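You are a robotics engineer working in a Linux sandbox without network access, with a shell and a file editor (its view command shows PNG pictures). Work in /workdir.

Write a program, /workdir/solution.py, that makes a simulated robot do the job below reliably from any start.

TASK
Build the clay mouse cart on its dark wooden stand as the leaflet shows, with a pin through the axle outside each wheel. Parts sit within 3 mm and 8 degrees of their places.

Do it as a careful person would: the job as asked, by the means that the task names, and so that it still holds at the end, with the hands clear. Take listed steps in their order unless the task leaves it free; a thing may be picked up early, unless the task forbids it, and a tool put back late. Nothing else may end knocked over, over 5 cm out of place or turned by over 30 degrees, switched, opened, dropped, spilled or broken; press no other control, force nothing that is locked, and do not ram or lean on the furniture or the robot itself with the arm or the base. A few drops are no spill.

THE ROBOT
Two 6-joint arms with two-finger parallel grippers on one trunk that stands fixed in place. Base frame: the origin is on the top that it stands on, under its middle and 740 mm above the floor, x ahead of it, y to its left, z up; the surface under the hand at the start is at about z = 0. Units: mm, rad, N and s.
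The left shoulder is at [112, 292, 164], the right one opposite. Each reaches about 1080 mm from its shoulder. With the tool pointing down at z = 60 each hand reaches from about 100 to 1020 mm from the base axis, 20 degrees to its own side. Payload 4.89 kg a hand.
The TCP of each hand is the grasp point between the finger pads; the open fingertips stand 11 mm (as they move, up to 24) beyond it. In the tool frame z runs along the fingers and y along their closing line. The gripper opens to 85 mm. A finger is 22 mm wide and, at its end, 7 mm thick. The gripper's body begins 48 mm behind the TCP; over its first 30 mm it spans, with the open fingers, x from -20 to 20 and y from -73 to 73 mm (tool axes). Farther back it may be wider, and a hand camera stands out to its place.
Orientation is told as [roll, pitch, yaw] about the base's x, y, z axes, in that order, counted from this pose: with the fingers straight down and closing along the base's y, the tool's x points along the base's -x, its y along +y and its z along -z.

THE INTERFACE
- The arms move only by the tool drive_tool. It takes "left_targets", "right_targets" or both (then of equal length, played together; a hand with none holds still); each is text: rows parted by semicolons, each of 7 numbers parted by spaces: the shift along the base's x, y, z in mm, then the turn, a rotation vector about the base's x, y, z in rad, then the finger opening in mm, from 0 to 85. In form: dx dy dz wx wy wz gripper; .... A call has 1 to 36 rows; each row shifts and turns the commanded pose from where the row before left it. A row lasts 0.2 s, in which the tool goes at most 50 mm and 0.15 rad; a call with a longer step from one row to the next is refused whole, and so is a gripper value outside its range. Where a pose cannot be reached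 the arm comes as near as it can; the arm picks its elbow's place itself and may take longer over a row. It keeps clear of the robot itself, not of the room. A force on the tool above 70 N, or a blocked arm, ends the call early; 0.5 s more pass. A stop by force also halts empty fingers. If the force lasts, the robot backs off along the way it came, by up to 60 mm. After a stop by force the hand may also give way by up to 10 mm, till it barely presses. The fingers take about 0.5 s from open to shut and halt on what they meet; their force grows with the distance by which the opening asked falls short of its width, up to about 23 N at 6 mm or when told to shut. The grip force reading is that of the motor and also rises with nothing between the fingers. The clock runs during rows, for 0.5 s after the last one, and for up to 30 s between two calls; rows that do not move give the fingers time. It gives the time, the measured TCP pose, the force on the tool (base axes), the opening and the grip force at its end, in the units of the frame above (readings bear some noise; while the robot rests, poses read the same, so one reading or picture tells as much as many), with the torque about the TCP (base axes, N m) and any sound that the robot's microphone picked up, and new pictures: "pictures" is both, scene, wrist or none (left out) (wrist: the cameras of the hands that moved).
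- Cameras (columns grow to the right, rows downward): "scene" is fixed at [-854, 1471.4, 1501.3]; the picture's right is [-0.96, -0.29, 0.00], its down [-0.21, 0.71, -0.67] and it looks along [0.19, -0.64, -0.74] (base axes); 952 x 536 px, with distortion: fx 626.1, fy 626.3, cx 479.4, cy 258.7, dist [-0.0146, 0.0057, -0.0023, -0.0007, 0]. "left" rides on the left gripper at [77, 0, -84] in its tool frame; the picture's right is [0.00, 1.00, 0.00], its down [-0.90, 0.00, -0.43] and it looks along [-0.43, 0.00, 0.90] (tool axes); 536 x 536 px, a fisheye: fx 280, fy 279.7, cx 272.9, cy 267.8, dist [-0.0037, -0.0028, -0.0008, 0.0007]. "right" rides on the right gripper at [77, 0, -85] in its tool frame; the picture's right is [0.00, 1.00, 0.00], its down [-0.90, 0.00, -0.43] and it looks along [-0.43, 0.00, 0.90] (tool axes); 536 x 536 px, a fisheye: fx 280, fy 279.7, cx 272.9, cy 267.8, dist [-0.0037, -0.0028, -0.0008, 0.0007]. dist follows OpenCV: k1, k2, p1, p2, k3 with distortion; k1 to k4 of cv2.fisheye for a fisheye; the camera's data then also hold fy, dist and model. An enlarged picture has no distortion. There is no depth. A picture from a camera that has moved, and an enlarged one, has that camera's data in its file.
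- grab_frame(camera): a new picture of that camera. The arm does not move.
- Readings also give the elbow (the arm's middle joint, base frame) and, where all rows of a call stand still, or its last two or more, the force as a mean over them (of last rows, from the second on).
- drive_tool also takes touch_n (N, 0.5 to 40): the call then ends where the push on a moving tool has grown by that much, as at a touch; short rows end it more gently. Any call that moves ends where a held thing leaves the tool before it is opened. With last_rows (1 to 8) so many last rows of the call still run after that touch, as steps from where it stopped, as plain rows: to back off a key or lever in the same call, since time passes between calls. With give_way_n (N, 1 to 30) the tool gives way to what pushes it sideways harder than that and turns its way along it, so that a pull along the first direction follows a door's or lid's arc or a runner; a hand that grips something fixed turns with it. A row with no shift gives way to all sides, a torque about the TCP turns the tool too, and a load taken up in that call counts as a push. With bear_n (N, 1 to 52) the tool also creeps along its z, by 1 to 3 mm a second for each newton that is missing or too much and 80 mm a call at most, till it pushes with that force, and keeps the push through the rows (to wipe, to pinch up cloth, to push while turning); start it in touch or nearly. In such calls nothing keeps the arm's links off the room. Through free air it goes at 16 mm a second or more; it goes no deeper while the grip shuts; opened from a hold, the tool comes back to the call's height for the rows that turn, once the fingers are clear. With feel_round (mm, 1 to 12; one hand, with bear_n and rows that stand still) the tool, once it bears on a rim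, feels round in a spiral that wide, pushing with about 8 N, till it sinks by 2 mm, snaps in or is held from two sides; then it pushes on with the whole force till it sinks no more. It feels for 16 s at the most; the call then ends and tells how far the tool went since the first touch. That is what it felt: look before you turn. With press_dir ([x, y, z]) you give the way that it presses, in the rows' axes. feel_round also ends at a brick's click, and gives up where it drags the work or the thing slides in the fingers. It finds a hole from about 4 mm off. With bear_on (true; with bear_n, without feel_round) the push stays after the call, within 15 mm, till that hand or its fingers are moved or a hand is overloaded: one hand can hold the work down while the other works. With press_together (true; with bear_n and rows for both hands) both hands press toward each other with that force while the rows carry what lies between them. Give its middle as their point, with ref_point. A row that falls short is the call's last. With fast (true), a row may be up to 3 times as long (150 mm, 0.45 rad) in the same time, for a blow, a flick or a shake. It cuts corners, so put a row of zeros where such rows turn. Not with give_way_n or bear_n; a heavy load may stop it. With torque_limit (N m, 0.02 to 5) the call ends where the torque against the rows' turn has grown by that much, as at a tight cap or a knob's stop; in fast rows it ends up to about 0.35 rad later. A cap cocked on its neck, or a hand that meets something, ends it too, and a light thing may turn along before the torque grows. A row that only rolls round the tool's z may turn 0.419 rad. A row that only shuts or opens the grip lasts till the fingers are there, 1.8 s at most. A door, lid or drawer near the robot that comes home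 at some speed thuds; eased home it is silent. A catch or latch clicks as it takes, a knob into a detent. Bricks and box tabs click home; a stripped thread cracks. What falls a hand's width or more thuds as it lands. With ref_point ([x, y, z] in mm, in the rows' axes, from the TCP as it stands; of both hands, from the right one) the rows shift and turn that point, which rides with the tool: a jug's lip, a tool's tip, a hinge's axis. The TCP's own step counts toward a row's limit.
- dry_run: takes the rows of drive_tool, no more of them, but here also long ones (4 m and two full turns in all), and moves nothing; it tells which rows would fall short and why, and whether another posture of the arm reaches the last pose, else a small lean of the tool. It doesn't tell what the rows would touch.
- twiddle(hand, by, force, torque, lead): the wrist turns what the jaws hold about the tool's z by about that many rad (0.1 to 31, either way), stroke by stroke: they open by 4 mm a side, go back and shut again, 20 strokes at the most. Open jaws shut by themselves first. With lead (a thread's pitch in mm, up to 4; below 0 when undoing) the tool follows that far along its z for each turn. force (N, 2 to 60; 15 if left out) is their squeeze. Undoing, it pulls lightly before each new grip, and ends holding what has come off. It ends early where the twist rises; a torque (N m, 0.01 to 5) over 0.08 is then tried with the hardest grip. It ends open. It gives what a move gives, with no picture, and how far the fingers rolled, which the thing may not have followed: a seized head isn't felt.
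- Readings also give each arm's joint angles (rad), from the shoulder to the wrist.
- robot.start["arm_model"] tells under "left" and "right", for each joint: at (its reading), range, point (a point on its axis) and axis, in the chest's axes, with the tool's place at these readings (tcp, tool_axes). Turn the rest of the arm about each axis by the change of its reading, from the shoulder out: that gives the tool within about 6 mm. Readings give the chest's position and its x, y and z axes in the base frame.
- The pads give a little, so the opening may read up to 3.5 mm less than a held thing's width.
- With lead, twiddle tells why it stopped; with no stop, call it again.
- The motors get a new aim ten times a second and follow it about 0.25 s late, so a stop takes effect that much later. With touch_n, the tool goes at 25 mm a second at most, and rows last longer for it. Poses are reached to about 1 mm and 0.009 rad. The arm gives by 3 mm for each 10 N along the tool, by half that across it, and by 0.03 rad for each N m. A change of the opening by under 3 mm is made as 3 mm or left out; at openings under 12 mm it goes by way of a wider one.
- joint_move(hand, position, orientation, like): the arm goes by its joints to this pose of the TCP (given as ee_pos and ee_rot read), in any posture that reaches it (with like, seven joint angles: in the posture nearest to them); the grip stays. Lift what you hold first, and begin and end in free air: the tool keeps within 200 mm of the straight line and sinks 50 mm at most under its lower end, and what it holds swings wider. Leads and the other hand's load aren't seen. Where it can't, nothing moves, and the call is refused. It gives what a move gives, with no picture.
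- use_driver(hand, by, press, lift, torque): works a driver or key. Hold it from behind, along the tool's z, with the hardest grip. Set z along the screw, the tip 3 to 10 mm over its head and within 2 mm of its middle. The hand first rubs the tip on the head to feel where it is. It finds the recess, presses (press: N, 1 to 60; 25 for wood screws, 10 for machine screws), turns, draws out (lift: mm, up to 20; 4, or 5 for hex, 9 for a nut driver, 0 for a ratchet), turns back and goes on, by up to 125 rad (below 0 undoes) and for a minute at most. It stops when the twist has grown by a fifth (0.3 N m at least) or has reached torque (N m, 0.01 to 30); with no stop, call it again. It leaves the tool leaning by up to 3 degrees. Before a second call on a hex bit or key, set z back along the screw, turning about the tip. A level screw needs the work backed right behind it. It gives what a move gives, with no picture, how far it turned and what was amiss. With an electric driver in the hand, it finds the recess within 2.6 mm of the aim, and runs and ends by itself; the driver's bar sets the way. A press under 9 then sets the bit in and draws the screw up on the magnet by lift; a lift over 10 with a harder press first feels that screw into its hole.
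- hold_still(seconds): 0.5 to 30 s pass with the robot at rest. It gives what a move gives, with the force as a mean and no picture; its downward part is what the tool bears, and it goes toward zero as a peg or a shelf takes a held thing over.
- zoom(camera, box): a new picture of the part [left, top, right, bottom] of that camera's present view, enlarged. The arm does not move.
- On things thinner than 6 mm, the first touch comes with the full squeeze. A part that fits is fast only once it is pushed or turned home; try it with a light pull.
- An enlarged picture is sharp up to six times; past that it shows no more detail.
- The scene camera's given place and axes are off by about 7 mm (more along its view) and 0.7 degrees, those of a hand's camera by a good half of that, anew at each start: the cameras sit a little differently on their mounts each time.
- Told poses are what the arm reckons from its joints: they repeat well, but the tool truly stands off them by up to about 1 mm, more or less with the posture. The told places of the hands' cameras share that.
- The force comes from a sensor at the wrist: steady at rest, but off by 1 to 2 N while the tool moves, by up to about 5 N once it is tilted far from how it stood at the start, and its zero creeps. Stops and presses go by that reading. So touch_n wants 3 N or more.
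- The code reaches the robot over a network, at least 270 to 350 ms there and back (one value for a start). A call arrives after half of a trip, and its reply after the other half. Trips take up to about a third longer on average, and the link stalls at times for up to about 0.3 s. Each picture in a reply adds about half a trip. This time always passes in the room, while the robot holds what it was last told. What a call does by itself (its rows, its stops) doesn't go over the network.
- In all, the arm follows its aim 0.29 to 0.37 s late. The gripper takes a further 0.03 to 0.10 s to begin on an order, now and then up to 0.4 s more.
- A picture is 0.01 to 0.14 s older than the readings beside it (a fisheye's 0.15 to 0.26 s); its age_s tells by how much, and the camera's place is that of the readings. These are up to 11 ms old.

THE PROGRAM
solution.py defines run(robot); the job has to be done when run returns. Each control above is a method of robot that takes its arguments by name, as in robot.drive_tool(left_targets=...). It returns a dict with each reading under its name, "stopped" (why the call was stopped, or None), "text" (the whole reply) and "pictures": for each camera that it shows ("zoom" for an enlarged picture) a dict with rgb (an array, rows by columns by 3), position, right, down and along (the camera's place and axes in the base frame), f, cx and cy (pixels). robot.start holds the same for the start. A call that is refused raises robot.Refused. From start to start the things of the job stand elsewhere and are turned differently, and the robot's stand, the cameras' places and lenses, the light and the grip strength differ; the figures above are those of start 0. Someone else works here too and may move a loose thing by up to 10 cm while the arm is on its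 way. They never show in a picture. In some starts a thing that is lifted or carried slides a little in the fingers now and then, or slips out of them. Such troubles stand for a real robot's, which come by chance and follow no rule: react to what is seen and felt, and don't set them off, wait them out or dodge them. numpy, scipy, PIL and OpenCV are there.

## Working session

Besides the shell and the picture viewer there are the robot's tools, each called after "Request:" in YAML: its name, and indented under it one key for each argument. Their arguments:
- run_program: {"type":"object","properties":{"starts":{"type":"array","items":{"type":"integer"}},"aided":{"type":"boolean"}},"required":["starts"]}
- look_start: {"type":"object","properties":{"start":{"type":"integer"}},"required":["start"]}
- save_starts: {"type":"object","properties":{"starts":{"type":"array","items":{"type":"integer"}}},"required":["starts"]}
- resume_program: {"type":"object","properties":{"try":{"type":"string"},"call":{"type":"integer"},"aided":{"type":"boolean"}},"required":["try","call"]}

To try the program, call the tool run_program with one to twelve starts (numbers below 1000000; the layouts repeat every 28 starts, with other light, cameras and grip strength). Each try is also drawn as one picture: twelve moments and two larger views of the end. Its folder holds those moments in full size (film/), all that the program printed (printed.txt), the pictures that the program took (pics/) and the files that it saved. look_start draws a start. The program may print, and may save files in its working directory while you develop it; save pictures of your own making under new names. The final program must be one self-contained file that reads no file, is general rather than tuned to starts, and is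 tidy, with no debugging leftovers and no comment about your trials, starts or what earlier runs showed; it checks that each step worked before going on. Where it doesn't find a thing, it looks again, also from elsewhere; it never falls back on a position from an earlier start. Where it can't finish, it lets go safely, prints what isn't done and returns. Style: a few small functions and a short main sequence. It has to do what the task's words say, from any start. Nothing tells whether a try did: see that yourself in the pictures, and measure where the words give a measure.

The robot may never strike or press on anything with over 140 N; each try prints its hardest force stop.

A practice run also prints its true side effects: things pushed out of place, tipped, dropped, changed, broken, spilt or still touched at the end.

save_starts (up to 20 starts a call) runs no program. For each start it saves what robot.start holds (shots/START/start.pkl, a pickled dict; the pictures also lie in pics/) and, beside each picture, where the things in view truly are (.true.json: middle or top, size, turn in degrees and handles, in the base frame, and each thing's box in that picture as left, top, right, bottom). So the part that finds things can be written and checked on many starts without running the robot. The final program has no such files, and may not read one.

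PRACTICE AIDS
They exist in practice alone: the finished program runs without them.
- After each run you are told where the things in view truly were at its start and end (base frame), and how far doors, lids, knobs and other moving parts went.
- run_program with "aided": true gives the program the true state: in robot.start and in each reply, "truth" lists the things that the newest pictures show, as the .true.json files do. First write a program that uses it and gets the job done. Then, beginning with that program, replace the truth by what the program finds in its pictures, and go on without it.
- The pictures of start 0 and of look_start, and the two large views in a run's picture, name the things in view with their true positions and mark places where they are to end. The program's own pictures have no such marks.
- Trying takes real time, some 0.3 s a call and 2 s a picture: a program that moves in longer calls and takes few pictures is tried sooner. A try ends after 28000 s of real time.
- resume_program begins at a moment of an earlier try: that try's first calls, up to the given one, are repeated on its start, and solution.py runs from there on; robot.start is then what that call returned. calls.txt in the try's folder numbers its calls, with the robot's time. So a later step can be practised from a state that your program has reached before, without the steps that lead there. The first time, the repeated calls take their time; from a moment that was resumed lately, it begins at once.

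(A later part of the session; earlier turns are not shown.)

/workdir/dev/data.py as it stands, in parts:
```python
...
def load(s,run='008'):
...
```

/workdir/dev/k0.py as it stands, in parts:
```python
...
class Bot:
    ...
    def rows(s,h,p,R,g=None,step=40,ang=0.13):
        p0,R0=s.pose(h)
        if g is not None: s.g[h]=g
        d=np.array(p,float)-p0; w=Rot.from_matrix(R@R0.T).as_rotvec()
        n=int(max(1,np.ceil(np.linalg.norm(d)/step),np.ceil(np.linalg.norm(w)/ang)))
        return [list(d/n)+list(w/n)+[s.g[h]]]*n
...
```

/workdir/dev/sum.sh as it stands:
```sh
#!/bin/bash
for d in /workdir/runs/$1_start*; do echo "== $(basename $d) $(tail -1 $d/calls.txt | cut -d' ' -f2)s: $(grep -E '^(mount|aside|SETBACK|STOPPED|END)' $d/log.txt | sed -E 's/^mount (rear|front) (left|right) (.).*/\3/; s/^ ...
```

Request:
run_program:
  starts: [0,1,2,5,6,7,9,14,16,17,23,26]

```text
start 0: the program ran to its end; ended at 881 s after 431 calls; force stops 0; side effects: none; picture: runs/011_start0/film.png
truly, at the start (base frame, mm): wooden cart stand middle [346.0, 103.0, 35.0], turned -85.0 degrees; cart body middle [472.0, 445.0, 45.0], turned -107.0 degrees; green wheel middle [369.0, 259.0, 41.0], turned 175.0 degrees; yellow pin middle [462.0, 300.0, 42.0], turned -95.0 degrees; green wheel middle [409.0, -45.0, 41.0], turned -180.0 degrees; yellow pin middle [498.0, -40.0, 42.0], turned -90.0 degrees; green wheel middle [264.0, 269.0, 41.0], turned 175.0 degrees; yellow pin middle [456.0, 245.0, 42.0], turned -95.0 degrees; green wheel middle [304.0, -45.0, 41.0], turned -180.0 degrees; yellow pin middle [498.0, -95.0, 42.0], turned -90.0 degrees; red throne middle [293.0, -101.0, 38.0], turned 144.0 degrees; orange parasol middle [460.0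, -343.0, 46.0], turned -89.0 degrees; leaflet middle [660.0, 117.0, 133.0], turned -92.0 degrees; parasol board middle [388.0, -115.0, 17.0], turned -90.0 degrees; cart body board middle [358.0, 370.0, 16.0], turned -95.0 degrees; cloth middle [376.0, 702.0, 26.0], its own corners [[373.0, 703.0, 1.0], [333.0, 795.0, 10.0], [325.0, 652.0, 16.0], [321.0, 599.0, 1.0]], 20% lying open
truly, at the end (base frame, mm): wooden cart stand middle [346.0, 105.0, 35.0], turned -84.0 degrees; cart body middle [332.0, 103.0, 80.0], turned -83.0 degrees; green wheel middle [385.0, 159.0, 52.0], turned 7.0 degrees; yellow pin middle [291.0, 164.0, 69.0], turned 53.0 degrees; green wheel middle [397.0, 60.0, 52.0], turned 7.0 degrees; yellow pin middle [400.0, 45.0, 69.0], turned -21.0 degrees; green wheel middle [294.0, 148.0, 52.0], turned 7.0 degrees; yellow pin middle [382.0, 175.0, 69.0], turned -38.0 degrees; green wheel middle [305.0, 51.0, 52.0], turned -174.0 degrees; yellow pin middle [308.0, 34.0, 69.0], turned 28.0 degrees; red throne middle [353.0, 105.0, 100.0], turned -83.0 degrees; orange parasol middle [402.0, 114.0, 137.0], turned 65.0 degrees; cloth middle [376.0, 702.0, 26.0], its own corners [[373.0, 703.0, 1.0], [333.0, 795.0, 10.0], [325.0, 652.0, 16.0], [321.0, 599.0, 1.0]], 20% lying open; parasol board middle [395.0, -82.0, 17.0], turned -84.0 degrees; cart body board middle [358.0, 370.0, 16.0], turned -95.0 degrees; leaflet middle [565.0, -644.0, 513.0], turned -180.0 degrees

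start 1: the program ran to its end; ended at 928 s after 462 calls; force stops 0; side effects: none; picture: runs/011_start1/film.png
truly, at the start (base frame, mm): wooden cart stand middle [311.0, 149.0, 35.0], turned -88.0 degrees; cart body middle [276.0, 496.0, 48.0], turned -148.0 degrees; green wheel middle [349.0, 312.0, 41.0], turned -177.0 degrees; yellow pin middle [435.0, 366.0, 42.0], turned -87.0 degrees; green wheel middle [359.0, 8.0, 42.0], turned -98.0 degrees; yellow pin middle [448.0, 10.0, 42.0], turned -90.0 degrees; green wheel middle [244.0, 307.0, 41.0], turned -177.0 degrees; yellow pin middle [438.0, 311.0, 42.0], turned -87.0 degrees; green wheel middle [254.0, 5.0, 41.0], turned -180.0 degrees; yellow pin middle [448.0, -45.0, 42.0], turned -90.0 degrees; red throne middle [202.0, -154.0, 38.0], turned -149.0 degrees; orange parasol middle [336.0, -56.0, 36.0], turned -19.0 degrees; cart body board middle [323.0, 421.0, 16.0], turned -87.0 degrees; parasol board middle [338.0, -65.0, 17.0], turned -90.0 degrees; leaflet middle [614.0, 200.0, 133.0], turned -95.0 degrees; cloth middle [326.0, 752.0, 26.0], its own corners [[323.0, 753.0, 1.0], [283.0, 845.0, 10.0], [275.0, 702.0, 16.0], [271.0, 649.0, 1.0]], 20% lying open
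truly, at the end (base frame, mm): wooden cart stand middle [311.0, 149.0, 35.0], turned -88.0 degrees; cart body middle [298.0, 148.0, 80.0], turned -87.0 degrees; green wheel middle [355.0, 201.0, 52.0], turned 3.0 degrees; yellow pin middle [263.0, 212.0, 69.0], turned -70.0 degrees; green wheel middle [360.0, 103.0, 52.0], turned -177.0 degrees; yellow pin middle [359.0, 86.0, 69.0], turned -72.0 degrees; green wheel middle [263.0, 196.0, 52.0], turned 3.0 degrees; yellow pin middle [355.0, 217.0, 69.0], turned 140.0 degrees; green wheel middle [268.0, 97.0, 52.0], turned -178.0 degrees; yellow pin middle [270.0, 82.0, 69.0], turned -25.0 degrees; red throne middle [319.0, 150.0, 100.0], turned -87.0 degrees; orange parasol middle [369.0, 149.0, 137.0], turned -27.0 degrees; cloth middle [326.0, 752.0, 26.0], its own corners [[323.0, 753.0, 1.0], [283.0, 845.0, 10.0], [275.0, 702.0, 16.0], [271.0, 649.0, 1.0]], 20% lying open; leaflet middle [515.0, -594.0, 513.0], turned -180.0 degrees; parasol board middle [338.0, -65.0, 17.0], turned -90.0 degrees; cart body board middle [323.0, 421.0, 16.0], turned -87.0 degrees

start 2: the program ran to its end; ended at 1042 s after 494 calls; force stops 0; side effects: none; picture: runs/011_start2/film.png
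truly, at the start (base frame, mm): wooden cart stand middle [340.0, 158.0, 35.0], turned -92.0 degrees; cart body middle [322.0, 453.0, 48.0], turned -20.0 degrees; green wheel middle [363.0, 307.0, 41.0], turned 178.0 degrees; yellow pin middle [453.0, 355.0, 42.0], turned -92.0 degrees; green wheel middle [338.0, 6.0, 41.0], turned 177.0 degrees; yellow pin middle [427.0, 6.0, 42.0], turned -93.0 degrees; green wheel middle [258.0, 310.0, 41.0], turned 178.0 degrees; yellow pin middle [452.0, 300.0, 42.0], turned -92.0 degrees; green wheel middle [234.0, 11.0, 41.0], turned 177.0 degrees; yellow pin middle [425.0, -49.0, 42.0], turned -93.0 degrees; red throne middle [218.0, -55.0, 38.0], turned 117.0 degrees; orange parasol middle [526.0, -112.0, 46.0], turned -7.0 degrees; cart body board middle [345.0, 418.0, 16.0], turned -92.0 degrees; leaflet middle [605.0, 164.0, 133.0], turned -90.0 degrees; parasol board middle [314.0, -63.0, 17.0], turned -93.0 degrees; cloth middle [326.0, 752.0, 26.0], its own corners [[323.0, 753.0, 1.0], [283.0, 845.0, 10.0], [275.0, 702.0, 16.0], [271.0, 649.0, 1.0]], 20% lying open
truly, at the end (base frame, mm): wooden cart stand middle [341.0, 158.0, 35.0], turned -93.0 degrees; cart body middle [327.0, 159.0, 80.0], turned -93.0 degrees; green wheel middle [388.0, 206.0, 52.0], turned -3.0 degrees; yellow pin middle [298.0, 226.0, 69.0], turned 103.0 degrees; green wheel middle [384.0, 106.0, 52.0], turned -3.0 degrees; yellow pin middle [384.0, 91.0, 69.0], turned -59.0 degrees; green wheel middle [296.0, 209.0, 52.0], turned -3.0 degrees; yellow pin middle [390.0, 221.0, 69.0], turned 50.0 degrees; green wheel middle [292.0, 110.0, 52.0], turned 177.0 degrees; yellow pin middle [291.0, 95.0, 69.0], turned 134.0 degrees; red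 throne middle [348.0, 157.0, 100.0], turned -93.0 degrees; orange parasol middle [399.0, 158.0, 137.0], turned 21.0 degrees; cloth middle [326.0, 752.0, 26.0], its own corners [[323.0, 753.0, 1.0], [283.0, 845.0, 10.0], [275.0, 702.0, 16.0], [271.0, 649.0, 1.0]], 20% lying open; leaflet middle [515.0, -594.0, 513.0], turned -180.0 degrees; cart body board middle [345.0, 418.0, 16.0], turned -92.0 degrees; parasol board middle [314.0, -63.0, 17.0], turned -93.0 degrees

start 5: the program ran to its end; ended at 1011 s after 480 calls; force stops 0; side effects: none; picture: runs/011_start5/film.png
truly, at the start (base frame, mm): wooden cart stand middle [368.0, 157.0, 35.0], turned -87.0 degrees; cart body middle [321.0, 493.0, 48.0], turned 93.0 degrees; green wheel middle [339.0, 302.0, 41.0], turned 178.0 degrees; yellow pin middle [429.0, 349.0, 42.0], turned -92.0 degrees; green wheel middle [359.0, 5.0, 41.0], turned -180.0 degrees; yellow pin middle [448.0, 10.0, 42.0], turned -90.0 degrees; green wheel middle [234.0, 305.0, 41.0], turned 178.0 degrees; yellow pin middle [427.0, 294.0, 42.0], turned -92.0 degrees; green wheel middle [254.0, 5.0, 41.0], turned -180.0 degrees; yellow pin middle [448.0, -45.0, 42.0], turned -90.0 degrees; red throne middle [298.0, -119.0, 38.0], turned 163.0 degrees; orange parasol middle [490.0, -78.0, 55.0], turned -2.0 degrees; leaflet middle [609.0, 142.0, 133.0], turned -90.0 degrees; parasol board middle [338.0, -65.0, 17.0], turned -90.0 degrees; cart body board middle [321.0, 412.0, 16.0], turned -92.0 degrees
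truly, at the end (base frame, mm): wooden cart stand middle [368.0, 156.0, 35.0], turned -87.0 degrees; cart body middle [355.0, 155.0, 80.0], turned -87.0 degrees; green wheel middle [411.0, 208.0, 52.0], turned 3.0 degrees; yellow pin middle [319.0, 219.0, 69.0], turned 91.0 degrees; green wheel middle [417.0, 110.0, 52.0], turned 3.0 degrees; yellow pin middle [419.0, 94.0, 69.0], turned 78.0 degrees; green wheel middle [319.0, 204.0, 52.0], turned 3.0 degrees; yellow pin middle [410.0, 225.0, 69.0], turned -63.0 degrees; green wheel middle [325.0, 104.0, 52.0], turned 3.0 degrees; yellow pin middle [326.0, 88.0, 69.0], turned -39.0 degrees; red throne middle [376.0, 156.0, 100.0], turned -87.0 degrees; orange parasol middle [428.0, 163.0, 137.0], turned -13.0 degrees; cloth middle [326.0, 752.0, 26.0], its own corners [[323.0, 753.0, 1.0], [283.0, 845.0, 10.0], [275.0, 702.0, 16.0], [271.0, 649.0, 1.0]], 20% lying open; leaflet middle [515.0, -594.0, 513.0], turned -180.0 degrees; parasol board middle [338.0, -65.0, 17.0], turned -90.0 degrees; cart body board middle [321.0, 412.0, 16.0], turned -92.0 degrees

start 6: the program ran to its end; ended at 1027 s after 495 calls; force stops 0; side effects: none; picture: runs/011_start6/film.png
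truly, at the start (base frame, mm): wooden cart stand middle [343.0, 154.0, 35.0], turned -89.0 degrees; cart body middle [297.0, 503.0, 48.0], turned -77.0 degrees; green wheel middle [326.0, 308.0, 41.0], turned -179.0 degrees; yellow pin middle [414.0, 359.0, 42.0], turned -89.0 degrees; green wheel middle [361.0, 2.0, 41.0], turned 174.0 degrees; yellow pin middle [450.0, -2.0, 42.0], turned -96.0 degrees; green wheel middle [221.0, 306.0, 41.0], turned -179.0 degrees; yellow pin middle [415.0, 304.0, 42.0], turned -89.0 degrees; green wheel middle [256.0, 12.0, 41.0], turned 174.0 degrees; yellow pin middle [444.0, -56.0, 42.0], turned -96.0 degrees; red throne middle [214.0, -48.0, 38.0], turned 92.0 degrees; orange parasol middle [403.0, -282.0, 46.0], turned -23.0 degrees; cart body board middle [303.0, 418.0, 16.0], turned -89.0 degrees; parasol board middle [333.0, -66.0, 17.0], turned -96.0 degrees; leaflet middle [602.0, 225.0, 133.0], turned -89.0 degrees
truly, at the end (base frame, mm): wooden cart stand middle [343.0, 153.0, 35.0], turned -89.0 degrees; cart body middle [329.0, 153.0, 80.0], turned -89.0 degrees; green wheel middle [387.0, 205.0, 52.0], turned 1.0 degrees; yellow pin middle [294.0, 217.0, 69.0], turned 77.0 degrees; green wheel middle [390.0, 105.0, 52.0], turned -179.0 degrees; yellow pin middle [391.0, 89.0, 69.0], turned 130.0 degrees; green wheel middle [295.0, 203.0, 52.0], turned 1.0 degrees; yellow pin middle [388.0, 220.0, 69.0], turned -44.0 degrees; green wheel middle [298.0, 102.0, 52.0], turned -179.0 degrees; yellow pin middle [297.0, 87.0, 69.0], turned -35.0 degrees; red throne middle [351.0, 153.0, 100.0], turned -89.0 degrees; orange parasol middle [403.0, 152.0, 137.0], turned -51.0 degrees; cloth middle [326.0, 752.0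, 26.0], its own corners [[323.0, 753.0, 1.0], [283.0, 845.0, 10.0], [275.0, 702.0, 16.0], [271.0, 649.0, 1.0]], 20% lying open; leaflet middle [515.0, -594.0, 513.0], turned -180.0 degrees; parasol board middle [333.0, -66.0, 17.0], turned -96.0 degrees; cart body board middle [303.0, 418.0, 16.0], turned -89.0 degrees

start 7: the program ran to its end; ended at 129 s after 52 calls; force stops 0; side effects: none; picture: runs/011_start7/film.png
truly, at the start (base frame, mm): wooden cart stand middle [321.0, 155.0, 35.0], turned -91.0 degrees; cart body middle [280.0, 526.0, 48.0], turned -89.0 degrees; green wheel middle [359.0, 315.0, 41.0], turned -180.0 degrees; yellow pin middle [448.0, 365.0, 42.0], turned -90.0 degrees; green wheel middle [359.0, 5.0, 41.0], turned -180.0 degrees; yellow pin middle [448.0, 10.0, 42.0], turned -90.0 degrees; green wheel middle [254.0, 315.0, 41.0], turned -180.0 degrees; yellow pin middle [448.0, 310.0, 42.0], turned -90.0 degrees; green wheel middle [254.0, 5.0, 41.0], turned -180.0 degrees; yellow pin middle [448.0, -45.0, 42.0], turned -90.0 degrees; red throne middle [189.0, -105.0, 37.0], turned 125.0 degrees; orange parasol middle [338.0, -250.0, 46.0], turned -8.0 degrees; parasol board middle [338.0, -65.0, 17.0], turned -90.0 degrees; leaflet middle [615.0, 148.0, 133.0], turned -86.0 degrees; cart body board middle [338.0, 425.0, 16.0], turned -90.0 degrees; cloth middle [326.0, 752.0, 26.0], its own corners [[323.0, 753.0, 1.0], [283.0, 845.0, 10.0], [275.0, 702.0, 16.0], [271.0, 649.0, 1.0]], 20% lying open
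truly, at the end (base frame, mm): wooden cart stand middle [321.0, 155.0, 35.0], turned -91.0 degrees; cart body middle [280.0, 526.0, 48.0], turned -89.0 degrees; green wheel middle [359.0, 315.0, 41.0], turned -180.0 degrees; yellow pin middle [448.0, 365.0, 42.0], turned -90.0 degrees; green wheel middle [359.0, 5.0, 41.0], turned -180.0 degrees; yellow pin middle [448.0, 10.0, 42.0], turned -90.0 degrees; green wheel middle [254.0, 315.0, 41.0], turned -180.0 degrees; yellow pin middle [448.0, 310.0, 42.0], turned -90.0 degrees; green wheel middle [254.0, 5.0, 41.0], turned -180.0 degrees; yellow pin middle [448.0, -45.0, 42.0], turned -90.0 degrees; red throne middle [189.0, -105.0, 37.0], turned 125.0 degrees; orange parasol middle [338.0, -250.0, 46.0], turned -8.0 degrees; cloth middle [326.0, 752.0, 26.0], its own corners [[323.0, 753.0, 1.0], [283.0, 845.0, 10.0], [275.0, 702.0, 16.0], [271.0, 649.0, 1.0]], 20% lying open; leaflet middle [515.0, -594.0, 513.0], turned -180.0 degrees; parasol board middle [338.0, -65.0, 17.0], turned -90.0 degrees; cart body board middle [338.0, 425.0, 16.0], turned -90.0 degrees
Not done: the body is not in its place.
Not done: the rear left wheel is not in its place.
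Not done: the front left wheel is not in its place.
Not done: the rear right wheel is not in its place.
Not done: the front right wheel is not in its place.
Not done: the rear left pin is not in its place.
Not done: the front left pin is not in its place.
Not done: the rear right pin is not in its place.
Not done: the front right pin is not in its place.
Not done: the throne is not in its place.
Not done: the parasol is not in its place.

start 9: the program ran to its end; ended at 1430 s after 538 calls; force stops 0; side effects: none; picture: runs/011_start9/film.png
truly, at the start (base frame, mm): wooden cart stand middle [317.0, 159.0, 35.0], turned -81.0 degrees; cart body middle [297.0, 437.0, 48.0], turned -5.0 degrees; green wheel middle [359.0, 315.0, 41.0], turned -180.0 degrees; yellow pin middle [448.0, 365.0, 42.0], turned -90.0 degrees; green wheel middle [360.0, 4.0, 41.0], turned 180.0 degrees; yellow pin middle [448.0, 8.0, 42.0], turned -90.0 degrees; green wheel middle [254.0, 315.0, 41.0], turned -180.0 degrees; yellow pin middle [448.0, 310.0, 42.0], turned -90.0 degrees; green wheel middle [255.0, 4.0, 41.0], turned 180.0 degrees; yellow pin middle [448.0, -47.0, 42.0], turned -90.0 degrees; red throne middle [295.0, -125.0, 38.0], turned -110.0 degrees; orange parasol middle [455.0, -79.0, 28.0], turned -92.0 degrees; leaflet middle [599.0, 119.0, 133.0], turned -91.0 degrees; cart body board middle [338.0, 425.0, 16.0], turned -90.0 degrees; parasol board middle [338.0, -66.0, 17.0], turned -90.0 degrees; cloth middle [326.0, 752.0, 26.0], its own corners [[322.0, 753.0, 1.0], [282.0, 845.0, 10.0], [275.0, 703.0, 16.0], [270.0, 649.0, 1.0]], 20% lying open
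truly, at the end (base frame, mm): wooden cart stand middle [317.0, 159.0, 35.0], turned -81.0 degrees; cart body middle [304.0, 157.0, 80.0], turned -81.0 degrees; green wheel middle [354.0, 215.0, 52.0], turned 9.0 degrees; yellow pin middle [262.0, 217.0, 69.0], turned -51.0 degrees; green wheel middle [370.0, 116.0, 52.0], turned 9.0 degrees; yellow pin middle [371.0, 101.0, 69.0], turned 101.0 degrees; green wheel middle [263.0, 202.0, 52.0], turned -171.0 degrees; yellow pin middle [353.0, 231.0, 69.0], turned -45.0 degrees; green wheel middle [279.0, 104.0, 52.0], turned 9.0 degrees; yellow pin middle [280.0, 87.0, 69.0], turned 40.0 degrees; red throne middle [324.0, 160.0, 100.0], turned -81.0 degrees; orange parasol middle [454.0, -78.0, 29.0], turned -93.0 degrees; cloth middle [326.0, 752.0, 26.0], its own corners [[322.0, 753.0, 1.0], [282.0, 845.0, 10.0], [275.0, 703.0, 16.0], [270.0, 649.0, 1.0]], 20% lying open; leaflet middle [515.0, -594.0, 513.0], turned -180.0 degrees; cart body board middle [338.0, 425.0, 16.0], turned -90.0 degrees; parasol board middle [339.0, -60.0, 17.0], turned -89.0 degrees
Not done: the parasol is not in its place.

start 14: the program ran to its end; ended at 1199 s after 566 calls; force stops 0; side effects: none; picture: runs/011_start14/film.png
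truly, at the start (base frame, mm): wooden cart stand middle [360.0, 152.0, 35.0], turned -84.0 degrees; cart body middle [297.0, 464.0, 48.0], turned -53.0 degrees; green wheel middle [365.0, 306.0, 41.0], turned -178.0 degrees; yellow pin middle [452.0, 360.0, 42.0], turned -88.0 degrees; green wheel middle [359.0, 5.0, 41.0], turned -180.0 degrees; yellow pin middle [448.0, 10.0, 42.0], turned -90.0 degrees; green wheel middle [260.0, 301.0, 41.0], turned -178.0 degrees; yellow pin middle [454.0, 305.0, 42.0], turned -88.0 degrees; green wheel middle [254.0, 5.0, 41.0], turned -180.0 degrees; yellow pin middle [448.0, -45.0, 42.0], turned -90.0 degrees; red throne middle [287.0, -115.0, 38.0], turned -138.0 degrees; orange parasol middle [618.0, -191.0, 46.0], turned -8.0 degrees; cloth middle [326.0, 752.0, 26.0], its own corners [[323.0, 753.0, 1.0], [283.0, 845.0, 10.0], [275.0, 702.0, 16.0], [271.0, 649.0, 1.0]], 20% lying open; parasol board middle [338.0, -65.0, 17.0], turned -90.0 degrees; cart body board middle [339.0, 415.0, 16.0], turned -88.0 degrees; leaflet middle [619.0, 152.0, 133.0], turned -88.0 degrees
truly, at the end (base frame, mm): wooden cart stand middle [359.0, 152.0, 35.0], turned -84.0 degrees; cart body middle [346.0, 151.0, 80.0], turned -83.0 degrees; green wheel middle [399.0, 206.0, 52.0], turned 7.0 degrees; yellow pin middle [307.0, 212.0, 69.0], turned 58.0 degrees; green wheel middle [319.0, 99.0, 52.0], turned -173.0 degrees; yellow pin middle [411.0, 93.0, 69.0], turned -70.0 degrees; green wheel middle [307.0, 196.0, 52.0], turned -173.0 degrees; yellow pin middle [398.0, 223.0, 69.0], turned -139.0 degrees; green wheel middle [411.0, 108.0, 52.0], turned 7.0 degrees; yellow pin middle [320.0, 82.0, 69.0], turned 150.0 degrees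; red throne middle [367.0, 154.0, 100.0], turned -84.0 degrees; orange parasol middle [416.0, 157.0, 137.0], turned 94.0 degrees; cloth middle [326.0, 752.0, 26.0], its own corners [[323.0, 753.0, 1.0], [283.0, 845.0, 10.0], [275.0, 702.0, 16.0], [271.0, 649.0, 1.0]], 20% lying open; leaflet middle [515.0, -594.0, 513.0], turned -180.0 degrees; parasol board middle [338.0, -65.0, 17.0], turned -90.0 degrees; cart body board middle [339.0, 415.0, 16.0], turned -88.0 degrees

start 16: the program ran to its end; ended at 997 s after 469 calls; force stops 0; side effects: none; picture: runs/011_start16/film.png
truly, at the start (base frame, mm): wooden cart stand middle [277.0, 143.0, 35.0], turned 92.0 degrees; cart body middle [296.0, 479.0, 48.0], turned -57.0 degrees; green wheel middle [338.0, 298.0, 41.0], turned 177.0 degrees; yellow pin middle [429.0, 343.0, 42.0], turned -93.0 degrees; green wheel middle [359.0, 5.0, 41.0], turned -180.0 degrees; yellow pin middle [448.0, 10.0, 42.0], turned -90.0 degrees; green wheel middle [233.0, 305.0, 41.0], turned 177.0 degrees; yellow pin middle [426.0, 288.0, 42.0], turned -93.0 degrees; green wheel middle [254.0, 5.0, 41.0], turned -180.0 degrees; yellow pin middle [448.0, -45.0, 42.0], turned -90.0 degrees; red throne middle [187.0, -49.0, 35.0], turned 83.0 degrees; orange parasol middle [273.0, -378.0, 46.0], turned 38.0 degrees; leaflet middle [618.0, 141.0, 133.0], turned -86.0 degrees; parasol board middle [338.0, -65.0, 17.0], turned -90.0 degrees; cloth middle [326.0, 752.0, 26.0], its own corners [[323.0, 753.0, 1.0], [283.0, 845.0, 10.0], [275.0, 702.0, 16.0], [271.0, 649.0, 1.0]], 20% lying open; cart body board middle [323.0, 409.0, 16.0], turned -93.0 degrees
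truly, at the end (base frame, mm): wooden cart stand middle [277.0, 143.0, 35.0], turned 92.0 degrees; cart body middle [264.0, 142.0, 80.0], turned -89.0 degrees; green wheel middle [322.0, 193.0, 52.0], turned 1.0 degrees; yellow pin middle [228.0, 207.0, 69.0], turned -50.0 degrees; green wheel middle [324.0, 95.0, 52.0], turned 1.0 degrees; yellow pin middle [325.0, 78.0, 69.0], turned 137.0 degrees; green wheel middle [230.0, 191.0, 52.0], turned -179.0 degrees; yellow pin middle [320.0, 209.0, 69.0], turned 82.0 degrees; green wheel middle [232.0, 92.0, 52.0], turned 1.0 degrees; yellow pin middle [231.0, 76.0, 69.0], turned -44.0 degrees; red throne middle [285.0, 142.0, 100.0], turned -89.0 degrees; orange parasol middle [334.0, 145.0, 137.0], turned 29.0 degrees; cloth middle [326.0, 752.0, 26.0], its own corners [[323.0, 753.0, 1.0], [283.0, 845.0, 10.0], [275.0, 702.0, 16.0], [271.0, 649.0, 1.0]], 20% lying open; leaflet middle [515.0, -594.0, 513.0], turned -180.0 degrees; parasol board middle [338.0, -65.0, 17.0], turned -90.0 degrees; cart body board middle [323.0, 409.0, 16.0], turned -93.0 degrees

start 17: the program ran to its end; ended at 999 s after 482 calls; force stops 0; side effects: none; picture: runs/011_start17/film.png
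truly, at the start (base frame, mm): wooden cart stand middle [344.0, 147.0, 35.0], turned -93.0 degrees; cart body middle [323.0, 440.0, 48.0], turned -76.0 degrees; green wheel middle [364.0, 311.0, 41.0], turned -176.0 degrees; yellow pin middle [449.0, 367.0, 42.0], turned -86.0 degrees; green wheel middle [352.0, 6.0, 41.0], turned 180.0 degrees; yellow pin middle [440.0, 11.0, 42.0], turned -90.0 degrees; green wheel middle [259.0, 303.0, 41.0], turned -176.0 degrees; yellow pin middle [452.0, 312.0, 42.0], turned -86.0 degrees; green wheel middle [247.0, 6.0, 41.0], turned 180.0 degrees; yellow pin middle [440.0, -44.0, 42.0], turned -90.0 degrees; red throne middle [278.0, -121.0, 38.0], turned -65.0 degrees; orange parasol middle [387.0, -53.0, 58.0], turned 41.0 degrees; cart body board middle [335.0, 419.0, 16.0], turned -86.0 degrees; leaflet middle [608.0, 186.0, 133.0], turned -92.0 degrees; parasol board middle [330.0, -64.0, 17.0], turned -90.0 degrees; cloth middle [326.0, 752.0, 26.0], its own corners [[323.0, 753.0, 1.0], [283.0, 845.0, 10.0], [275.0, 702.0, 16.0], [271.0, 649.0, 1.0]], 20% lying open
truly, at the end (base frame, mm): wooden cart stand middle [344.0, 147.0, 35.0], turned -93.0 degrees; cart body middle [331.0, 148.0, 80.0], turned -92.0 degrees; green wheel middle [392.0, 195.0, 52.0], turned 178.0 degrees; yellow pin middle [301.0, 214.0, 69.0], turned -53.0 degrees; green wheel middle [388.0, 96.0, 52.0], turned 178.0 degrees; yellow pin middle [389.0, 80.0, 69.0], turned 119.0 degrees; green wheel middle [300.0, 199.0, 52.0], turned -2.0 degrees; yellow pin middle [391.0, 211.0, 69.0], turned 55.0 degrees; green wheel middle [296.0, 101.0, 52.0], turned 178.0 degrees; yellow pin middle [297.0, 83.0, 69.0], turned 56.0 degrees; red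 throne middle [352.0, 147.0, 100.0], turned -92.0 degrees; orange parasol middle [404.0, 147.0, 137.0], turned 162.0 degrees; cloth middle [326.0, 752.0, 26.0], its own corners [[323.0, 753.0, 1.0], [283.0, 845.0, 10.0], [275.0, 702.0, 16.0], [271.0, 649.0, 1.0]], 20% lying open; leaflet middle [515.0, -594.0, 513.0], turned -180.0 degrees; parasol board middle [330.0, -64.0, 17.0], turned -90.0 degrees; cart body board middle [335.0, 419.0, 16.0], turned -86.0 degrees

start 23: the program ran to its end; ended at 973 s after 453 calls; force stops 0; side effects: none; picture: runs/011_start23/film.png
truly, at the start (base frame, mm): wooden cart stand middle [429.0, 117.0, 35.0], turned -93.0 degrees; cart body middle [310.0, 418.0, 48.0], turned 150.0 degrees; green wheel middle [412.0, 264.0, 41.0], turned -180.0 degrees; yellow pin middle [501.0, 314.0, 42.0], turned -90.0 degrees; green wheel middle [409.0, -45.0, 41.0], turned -180.0 degrees; yellow pin middle [498.0, -40.0, 42.0], turned -90.0 degrees; green wheel middle [307.0, 264.0, 41.0], turned -180.0 degrees; yellow pin middle [501.0, 259.0, 42.0], turned -90.0 degrees; green wheel middle [304.0, -45.0, 41.0], turned -180.0 degrees; yellow pin middle [498.0, -95.0, 42.0], turned -90.0 degrees; red throne middle [302.0, -98.0, 38.0], turned 106.0 degrees; orange parasol middle [330.0, -155.0, 58.0], turned 121.0 degrees; leaflet middle [657.0, 98.0, 133.0], turned -90.0 degrees; parasol board middle [388.0, -115.0, 17.0], turned -90.0 degrees; cart body board middle [391.0, 374.0, 16.0], turned -90.0 degrees; steel finger bowl middle [688.0, 770.0, 20.0], turned 90.0 degrees
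truly, at the end (base frame, mm): wooden cart stand middle [429.0, 117.0, 35.0], turned -93.0 degrees; cart body middle [416.0, 117.0, 80.0], turned -92.0 degrees; green wheel middle [476.0, 165.0, 52.0], turned -2.0 degrees; yellow pin middle [384.0, 183.0, 69.0], turned -65.0 degrees; green wheel middle [473.0, 65.0, 52.0], turned -2.0 degrees; yellow pin middle [474.0, 50.0, 69.0], turned 67.0 degrees; green wheel middle [384.0, 167.0, 52.0], turned -2.0 degrees; yellow pin middle [476.0, 181.0, 69.0], turned -51.0 degrees; green wheel middle [382.0, 68.0, 52.0], turned 178.0 degrees; yellow pin middle [380.0, 52.0, 69.0], turned 90.0 degrees; red throne middle [437.0, 116.0, 100.0], turned -92.0 degrees; orange parasol middle [487.0, 113.0, 137.0], turned -146.0 degrees; cloth middle [376.0, 702.0, 26.0], its own corners [[373.0, 703.0, 1.0], [333.0, 795.0, 10.0], [325.0, 652.0, 16.0], [321.0, 599.0, 1.0]], 20% lying open; parasol board middle [388.0, -115.0, 17.0], turned -90.0 degrees; cart body board middle [391.0, 374.0, 16.0], turned -90.0 degrees; leaflet middle [565.0, -644.0, 513.0], turned -180.0 degrees

start 26: the program ran to its end; ended at 410 s after 170 calls; force stops 0; side effects: none; picture: runs/011_start26/film.png
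truly, at the start (base frame, mm): wooden cart stand middle [333.0, 149.0, 35.0], turned -87.0 degrees; cart body middle [227.0, 462.0, 48.0], turned 25.0 degrees; green wheel middle [341.0, 313.0, 41.0], turned 177.0 degrees; yellow pin middle [433.0, 357.0, 42.0], turned -93.0 degrees; green wheel middle [362.0, 2.0, 41.0], turned 178.0 degrees; yellow pin middle [451.0, 4.0, 42.0], turned -92.0 degrees; green wheel middle [236.0, 319.0, 41.0], turned 177.0 degrees; yellow pin middle [429.0, 302.0, 42.0], turned -93.0 degrees; green wheel middle [257.0, 6.0, 41.0], turned 178.0 degrees; yellow pin middle [449.0, -51.0, 42.0], turned -92.0 degrees; red throne middle [275.0, -109.0, 38.0], turned -124.0 degrees; orange parasol middle [303.0, -52.0, 58.0], turned 30.0 degrees; cloth middle [326.0, 752.0, 26.0], its own corners [[323.0, 753.0, 1.0], [283.0, 845.0, 10.0], [275.0, 702.0, 16.0], [271.0, 649.0, 1.0]], 20% lying open; cart body board middle [327.0, 424.0, 16.0], turned -93.0 degrees; parasol board middle [338.0, -67.0, 17.0], turned -92.0 degrees; leaflet middle [619.0, 206.0, 133.0], turned -93.0 degrees
truly, at the end (base frame, mm): wooden cart stand middle [333.0, 149.0, 35.0], turned -87.0 degrees; cart body middle [227.0, 462.0, 48.0], turned 25.0 degrees; green wheel middle [341.0, 313.0, 41.0], turned 177.0 degrees; yellow pin middle [433.0, 357.0, 42.0], turned -93.0 degrees; green wheel middle [362.0, 2.0, 41.0], turned 178.0 degrees; yellow pin middle [451.0, 4.0, 42.0], turned -92.0 degrees; green wheel middle [236.0, 319.0, 41.0], turned 177.0 degrees; yellow pin middle [429.0, 302.0, 42.0], turned -93.0 degrees; green wheel middle [257.0, 6.0, 41.0], turned 178.0 degrees; yellow pin middle [449.0, -51.0, 42.0], turned -92.0 degrees; red throne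 middle [275.0, -109.0, 38.0], turned -124.0 degrees; orange parasol middle [303.0, -52.0, 58.0], turned 30.0 degrees; cloth middle [326.0, 752.0, 26.0], its own corners [[323.0, 753.0, 1.0], [283.0, 845.0, 10.0], [275.0, 702.0, 16.0], [271.0, 649.0, 1.0]], 20% lying open; leaflet middle [515.0, -594.0, 513.0], turned -180.0 degrees; parasol board middle [338.0, -67.0, 17.0], turned -92.0 degrees; cart body board middle [327.0, 424.0, 16.0], turned -93.0 degrees
Not done: the body is not in its place.
Not done: the rear left wheel is not in its place.
Not done: the front left wheel is not in its place.
Not done: the rear right wheel is not in its place.
Not done: the front right wheel is not in its place.
Not done: the rear left pin is not in its place.
Not done: the front left pin is not in its place.
Not done: the rear right pin is not in its place.
Not done: the front right pin is not in its place.
Not done: the throne is not in its place.
Not done: the parasol is not in its place.
```

```bash
cd /workdir && dev/sum.sh 011 520
```

```text
== 011_start0 880.6s: body w w w w p p p p thro para END [] 
== 011_start1 928.2s: body ASIDET w w w w p p p p thro para END [] 
== 011_start14 1199.3s: body w w w w p p p p thro para [the parasol met something] para [the parasol met something] para [the parasol met something] ASIDET para END [] 
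== 011_start16 996.7s: body w w w w p p p p ASIDET [there is no way for the left hand] thro para END [] 
== 011_start17 998.8s: body w w w w p p p p thro ASIDET para END [] 
== 011_start2 1041.4s: body w w w w p p p p thro ASIDET STOPPED stopped in row 8 (right hand): the held thing left the tool; the commanded pose is now the measured one 947.7 [the parasol did not come along] para END [] 
== 011_start23 973.2s: body w w w w p p p p ASIDET thro para END [] 
== 011_start26 410.1s: [the fingers met something at the body] [the fingers met something at the body] [the fingers met something at the body] [the fingers met something at the body] [the fingers met something at the body] [the fingers met something at the body] [the fingers met something at the body] [the fingers met something at the body] [the fingers met something at the body] [the fingers met something at the body] END ['body', 'rear left wheel', 'front left wheel', 'rear right wheel', 'front right wheel', 'rear left pin', 'front lef
== 011_start5 1011.1s: body w w w w p p p p thro ASIDET para END [] 
== 011_start6 1026.8s: body w w w w p p p p thro para [the parasol would not go on] ASIDET para END [] 
== 011_start7 128.4s: [the left hand did not get through] [the left hand did not get through] [the left hand did not get through] [the left hand did not get through] [the left hand did not get through] [the left hand did not get through] [the left hand did not get through] [the left hand did not get through] [the left hand did not get through] [the left hand did not get through] END ['body', 'rear left wheel', 'front left wheel', 'rear right wheel', 'front right wheel', 'rear left pin', 'front left pin', 'rear right pin', 'front right p
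== 011_start9 1429.7s: body w w w w p p p p thro [the fingers met something at the parasol] [the fingers met something at the parasol] [the fingers met something at the parasol] [the fingers met something at the parasol] [the fingers met something at the parasol] [the fingers met something at the parasol] [the fingers met something at the parasol] [the fingers met something at the parasol] [the fingers met something at the parasol] [the fingers met something at the parasol] END ['parasol'] 
```

```bash
cd /workdir && cat > dev/calls.py <<'E'
import pickle,sys,numpy as np
from scipy.spatial.transform import Rotation
np.set_printoptions(precision=2,suppress=True,linewidth=200)
def recs(run):
    f=open(f'/workdir/runs/{run}/calls.pkl','rb'); R=[]
    while 1:
        try: R.append(pickle.load(f))
        except EOFError: return R
if __name__=='__main__':
    R=recs(sys.argv[1]); a,b=map(float,sys.argv[2:4]); prev=R[0][2]
    for i,(n,k,r) in enumerate(R):
        if n!='drive_tool': continue
        h='left' if 'left_targets' in k else 'right'; rows=np.array([x.split() for x in k[h+'_targets'].split(';')],float)
        if a<=r['time']<=b:
            want=np.array(prev[h+'_ee_pos'])+rows[:,:3].sum(0)
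            print(i,r['time'],h[0],len(rows),'t' if 'touch_n' in k else '',np.array(r[h+'_ee_pos']),np.degrees(r[h+'_ee_rot']).round(),'err',np.array(r[h+'_ee_pos'])-want,'F',np.array(r[h+'_wrist_force']),'w',r[h+'_width'],(r['stopped'] or '')[:17], np.array(r[h+'_joint angles']) if '-j' in sys.argv else '')
            if '-t' in sys.argv: print('    ',[l[:300] for l in r['text'].split('\n') if not l.startswith(('left_','right_','chest','time'))])
        prev=r
E
python dev/calls.py 011_start7 70 100 -j -t | head -16 | cut -c1-420; grep -E '^plan|^pick' runs/011_start26/log.txt | head -4 | cut -c1-100;  python dev/calls.py 011_start26 112 140 -j -t | head -10 | cut -c1-420
```

```text
29 70.6 l 15  [264.2 -97.2 259.5] [-10.   3.  89.] err [-0.37 -0.51  0.17] F [ 0.3 -0.5 -0.3] w 85.1  [1.01 0.09 0.   1.75 1.97 1.7  2.56]
     ["left joints allow a turn about the tool's z of: [5.585, -0.349]"]
31 76.3 l 21  [533.6 -33.7 241.9] [ 7. 18. 47.] err [ 0.41  0.19 -0.12] F [-0.8  0.8 -0.2] w 85.1  [0.46 0.47 0.   1.24 1.48 1.31 1.22]
     ["left joints allow a turn about the tool's z of: [4.189, -1.745]"]
33 79.6 l 9  [434.1  73.7 219.4] [-18.   8.  -2.] err [-0.01  0.17 -0.02] F [-0.6  0.2 -0.6] w 85.1  [0.31 0.01 0.   1.92 1.89 1.23 0.28]
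     ["left joints allow a turn about the tool's z of: [3.316, -2.793]"]
35 86.2 l 10  [307.8 319.6 264.4] [ 6. -2.  0.] err [-0.07  0.18 -0.08] F [ 0.5 -1.1  0.5] w 85.1  [-0.04 -0.65  0.    2.22  1.61  1.67 -0.03]
     ["left joints allow a turn about the tool's z of: [2.967, -2.967]"]
37 89.3 l 8  [517.5 320.3 241.5] [ 6. 19.  2.] err [-0.13 -0.33  0.11] F [-0.3  0.1 -0.2] w 85.1  [-0.02  0.13  0.    1.66  1.46  1.68  0.01]
     ["left joints allow a turn about the tool's z of: [2.967, -2.967]"]
39 92.4 l 8  [413.8 500.8 253.5] [-12.   8.  -2.] err [ 0.19 -0.04  0.3 ] F [-0.1  0.1 -0.7] w 85.1  [-0.65 -0.23  0.    1.97  1.5   1.5  -0.68]
     ["left joints allow a turn about the tool's z of: [2.269, -3.665]"]
plan body [220.7 474.5  29.   -0.    0.1 -65.1] 6 44 10.4
pick body left [230.8 452.8  45.3  -0.   30.1 -65.1] 56 76 115.7
plan body [220.8 474.4  29.1  -0.1   0.  -65.1] 6 44 10.4
pick body left [230.9 452.7  45.4   0.1 -30.  114.9] 56 76 144.6
43 112.4 l 7  [386.  479.4 208.5] [-2. 21. -0.] err [-0.35  0.   -0.57] F [-0.3  0.1  0.4] w 85.1  [-0.49 -0.18  0.    2.05  1.53  1.71 -0.47]
     ["left joints allow a turn about the tool's z of: [2.443, -3.491]"]
45 115.7 l 9  [208.4 582.2 221.3] [-12.   9.  43.] err [ 0.26 -0.68  0.22] F [0.4 0.  0.1] w 85.1  [-1.54 -0.65  0.    2.28  1.36  1.53 -0.78]
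     ["left joints allow a turn about the tool's z of: [2.269, -3.84]"]
47 120.4 l 1  [208.4 582.2 221.3] [-12.   9.  43.] err [0. 0. 0.] F [-0.1 -0.2  0. ] w 76.5  [-1.54 -0.65  0.    2.28  1.36  1.53 -0.78]
     ["left joints allow a turn about the tool's z of: [2.269, -3.84]"]
48 124.7 l 17  [240.9 432.9 147.7] [  0.  30. -65.] err [ 0.37  0.85 -0.5 ] F [ 0.3  1.2 -0.1] w 76.5  [-0.16 -0.65  0.    2.56  1.76  2.08 -1.26]
     ["left joints allow a turn about the tool's z of: [1.745, -4.189]"]
49 128.4 l 4 t [239.8 432.3  84.3] [  0.  30. -65.] err [-0.54 -0.04  0.07] F [0.4 1.8 0.1] w 76.5  [-0.16 -0.51  0.    2.7   2.03  2.08 -1.26]
     ["left joints allow a turn about the tool's z of: [1.745, -4.189]"]
```

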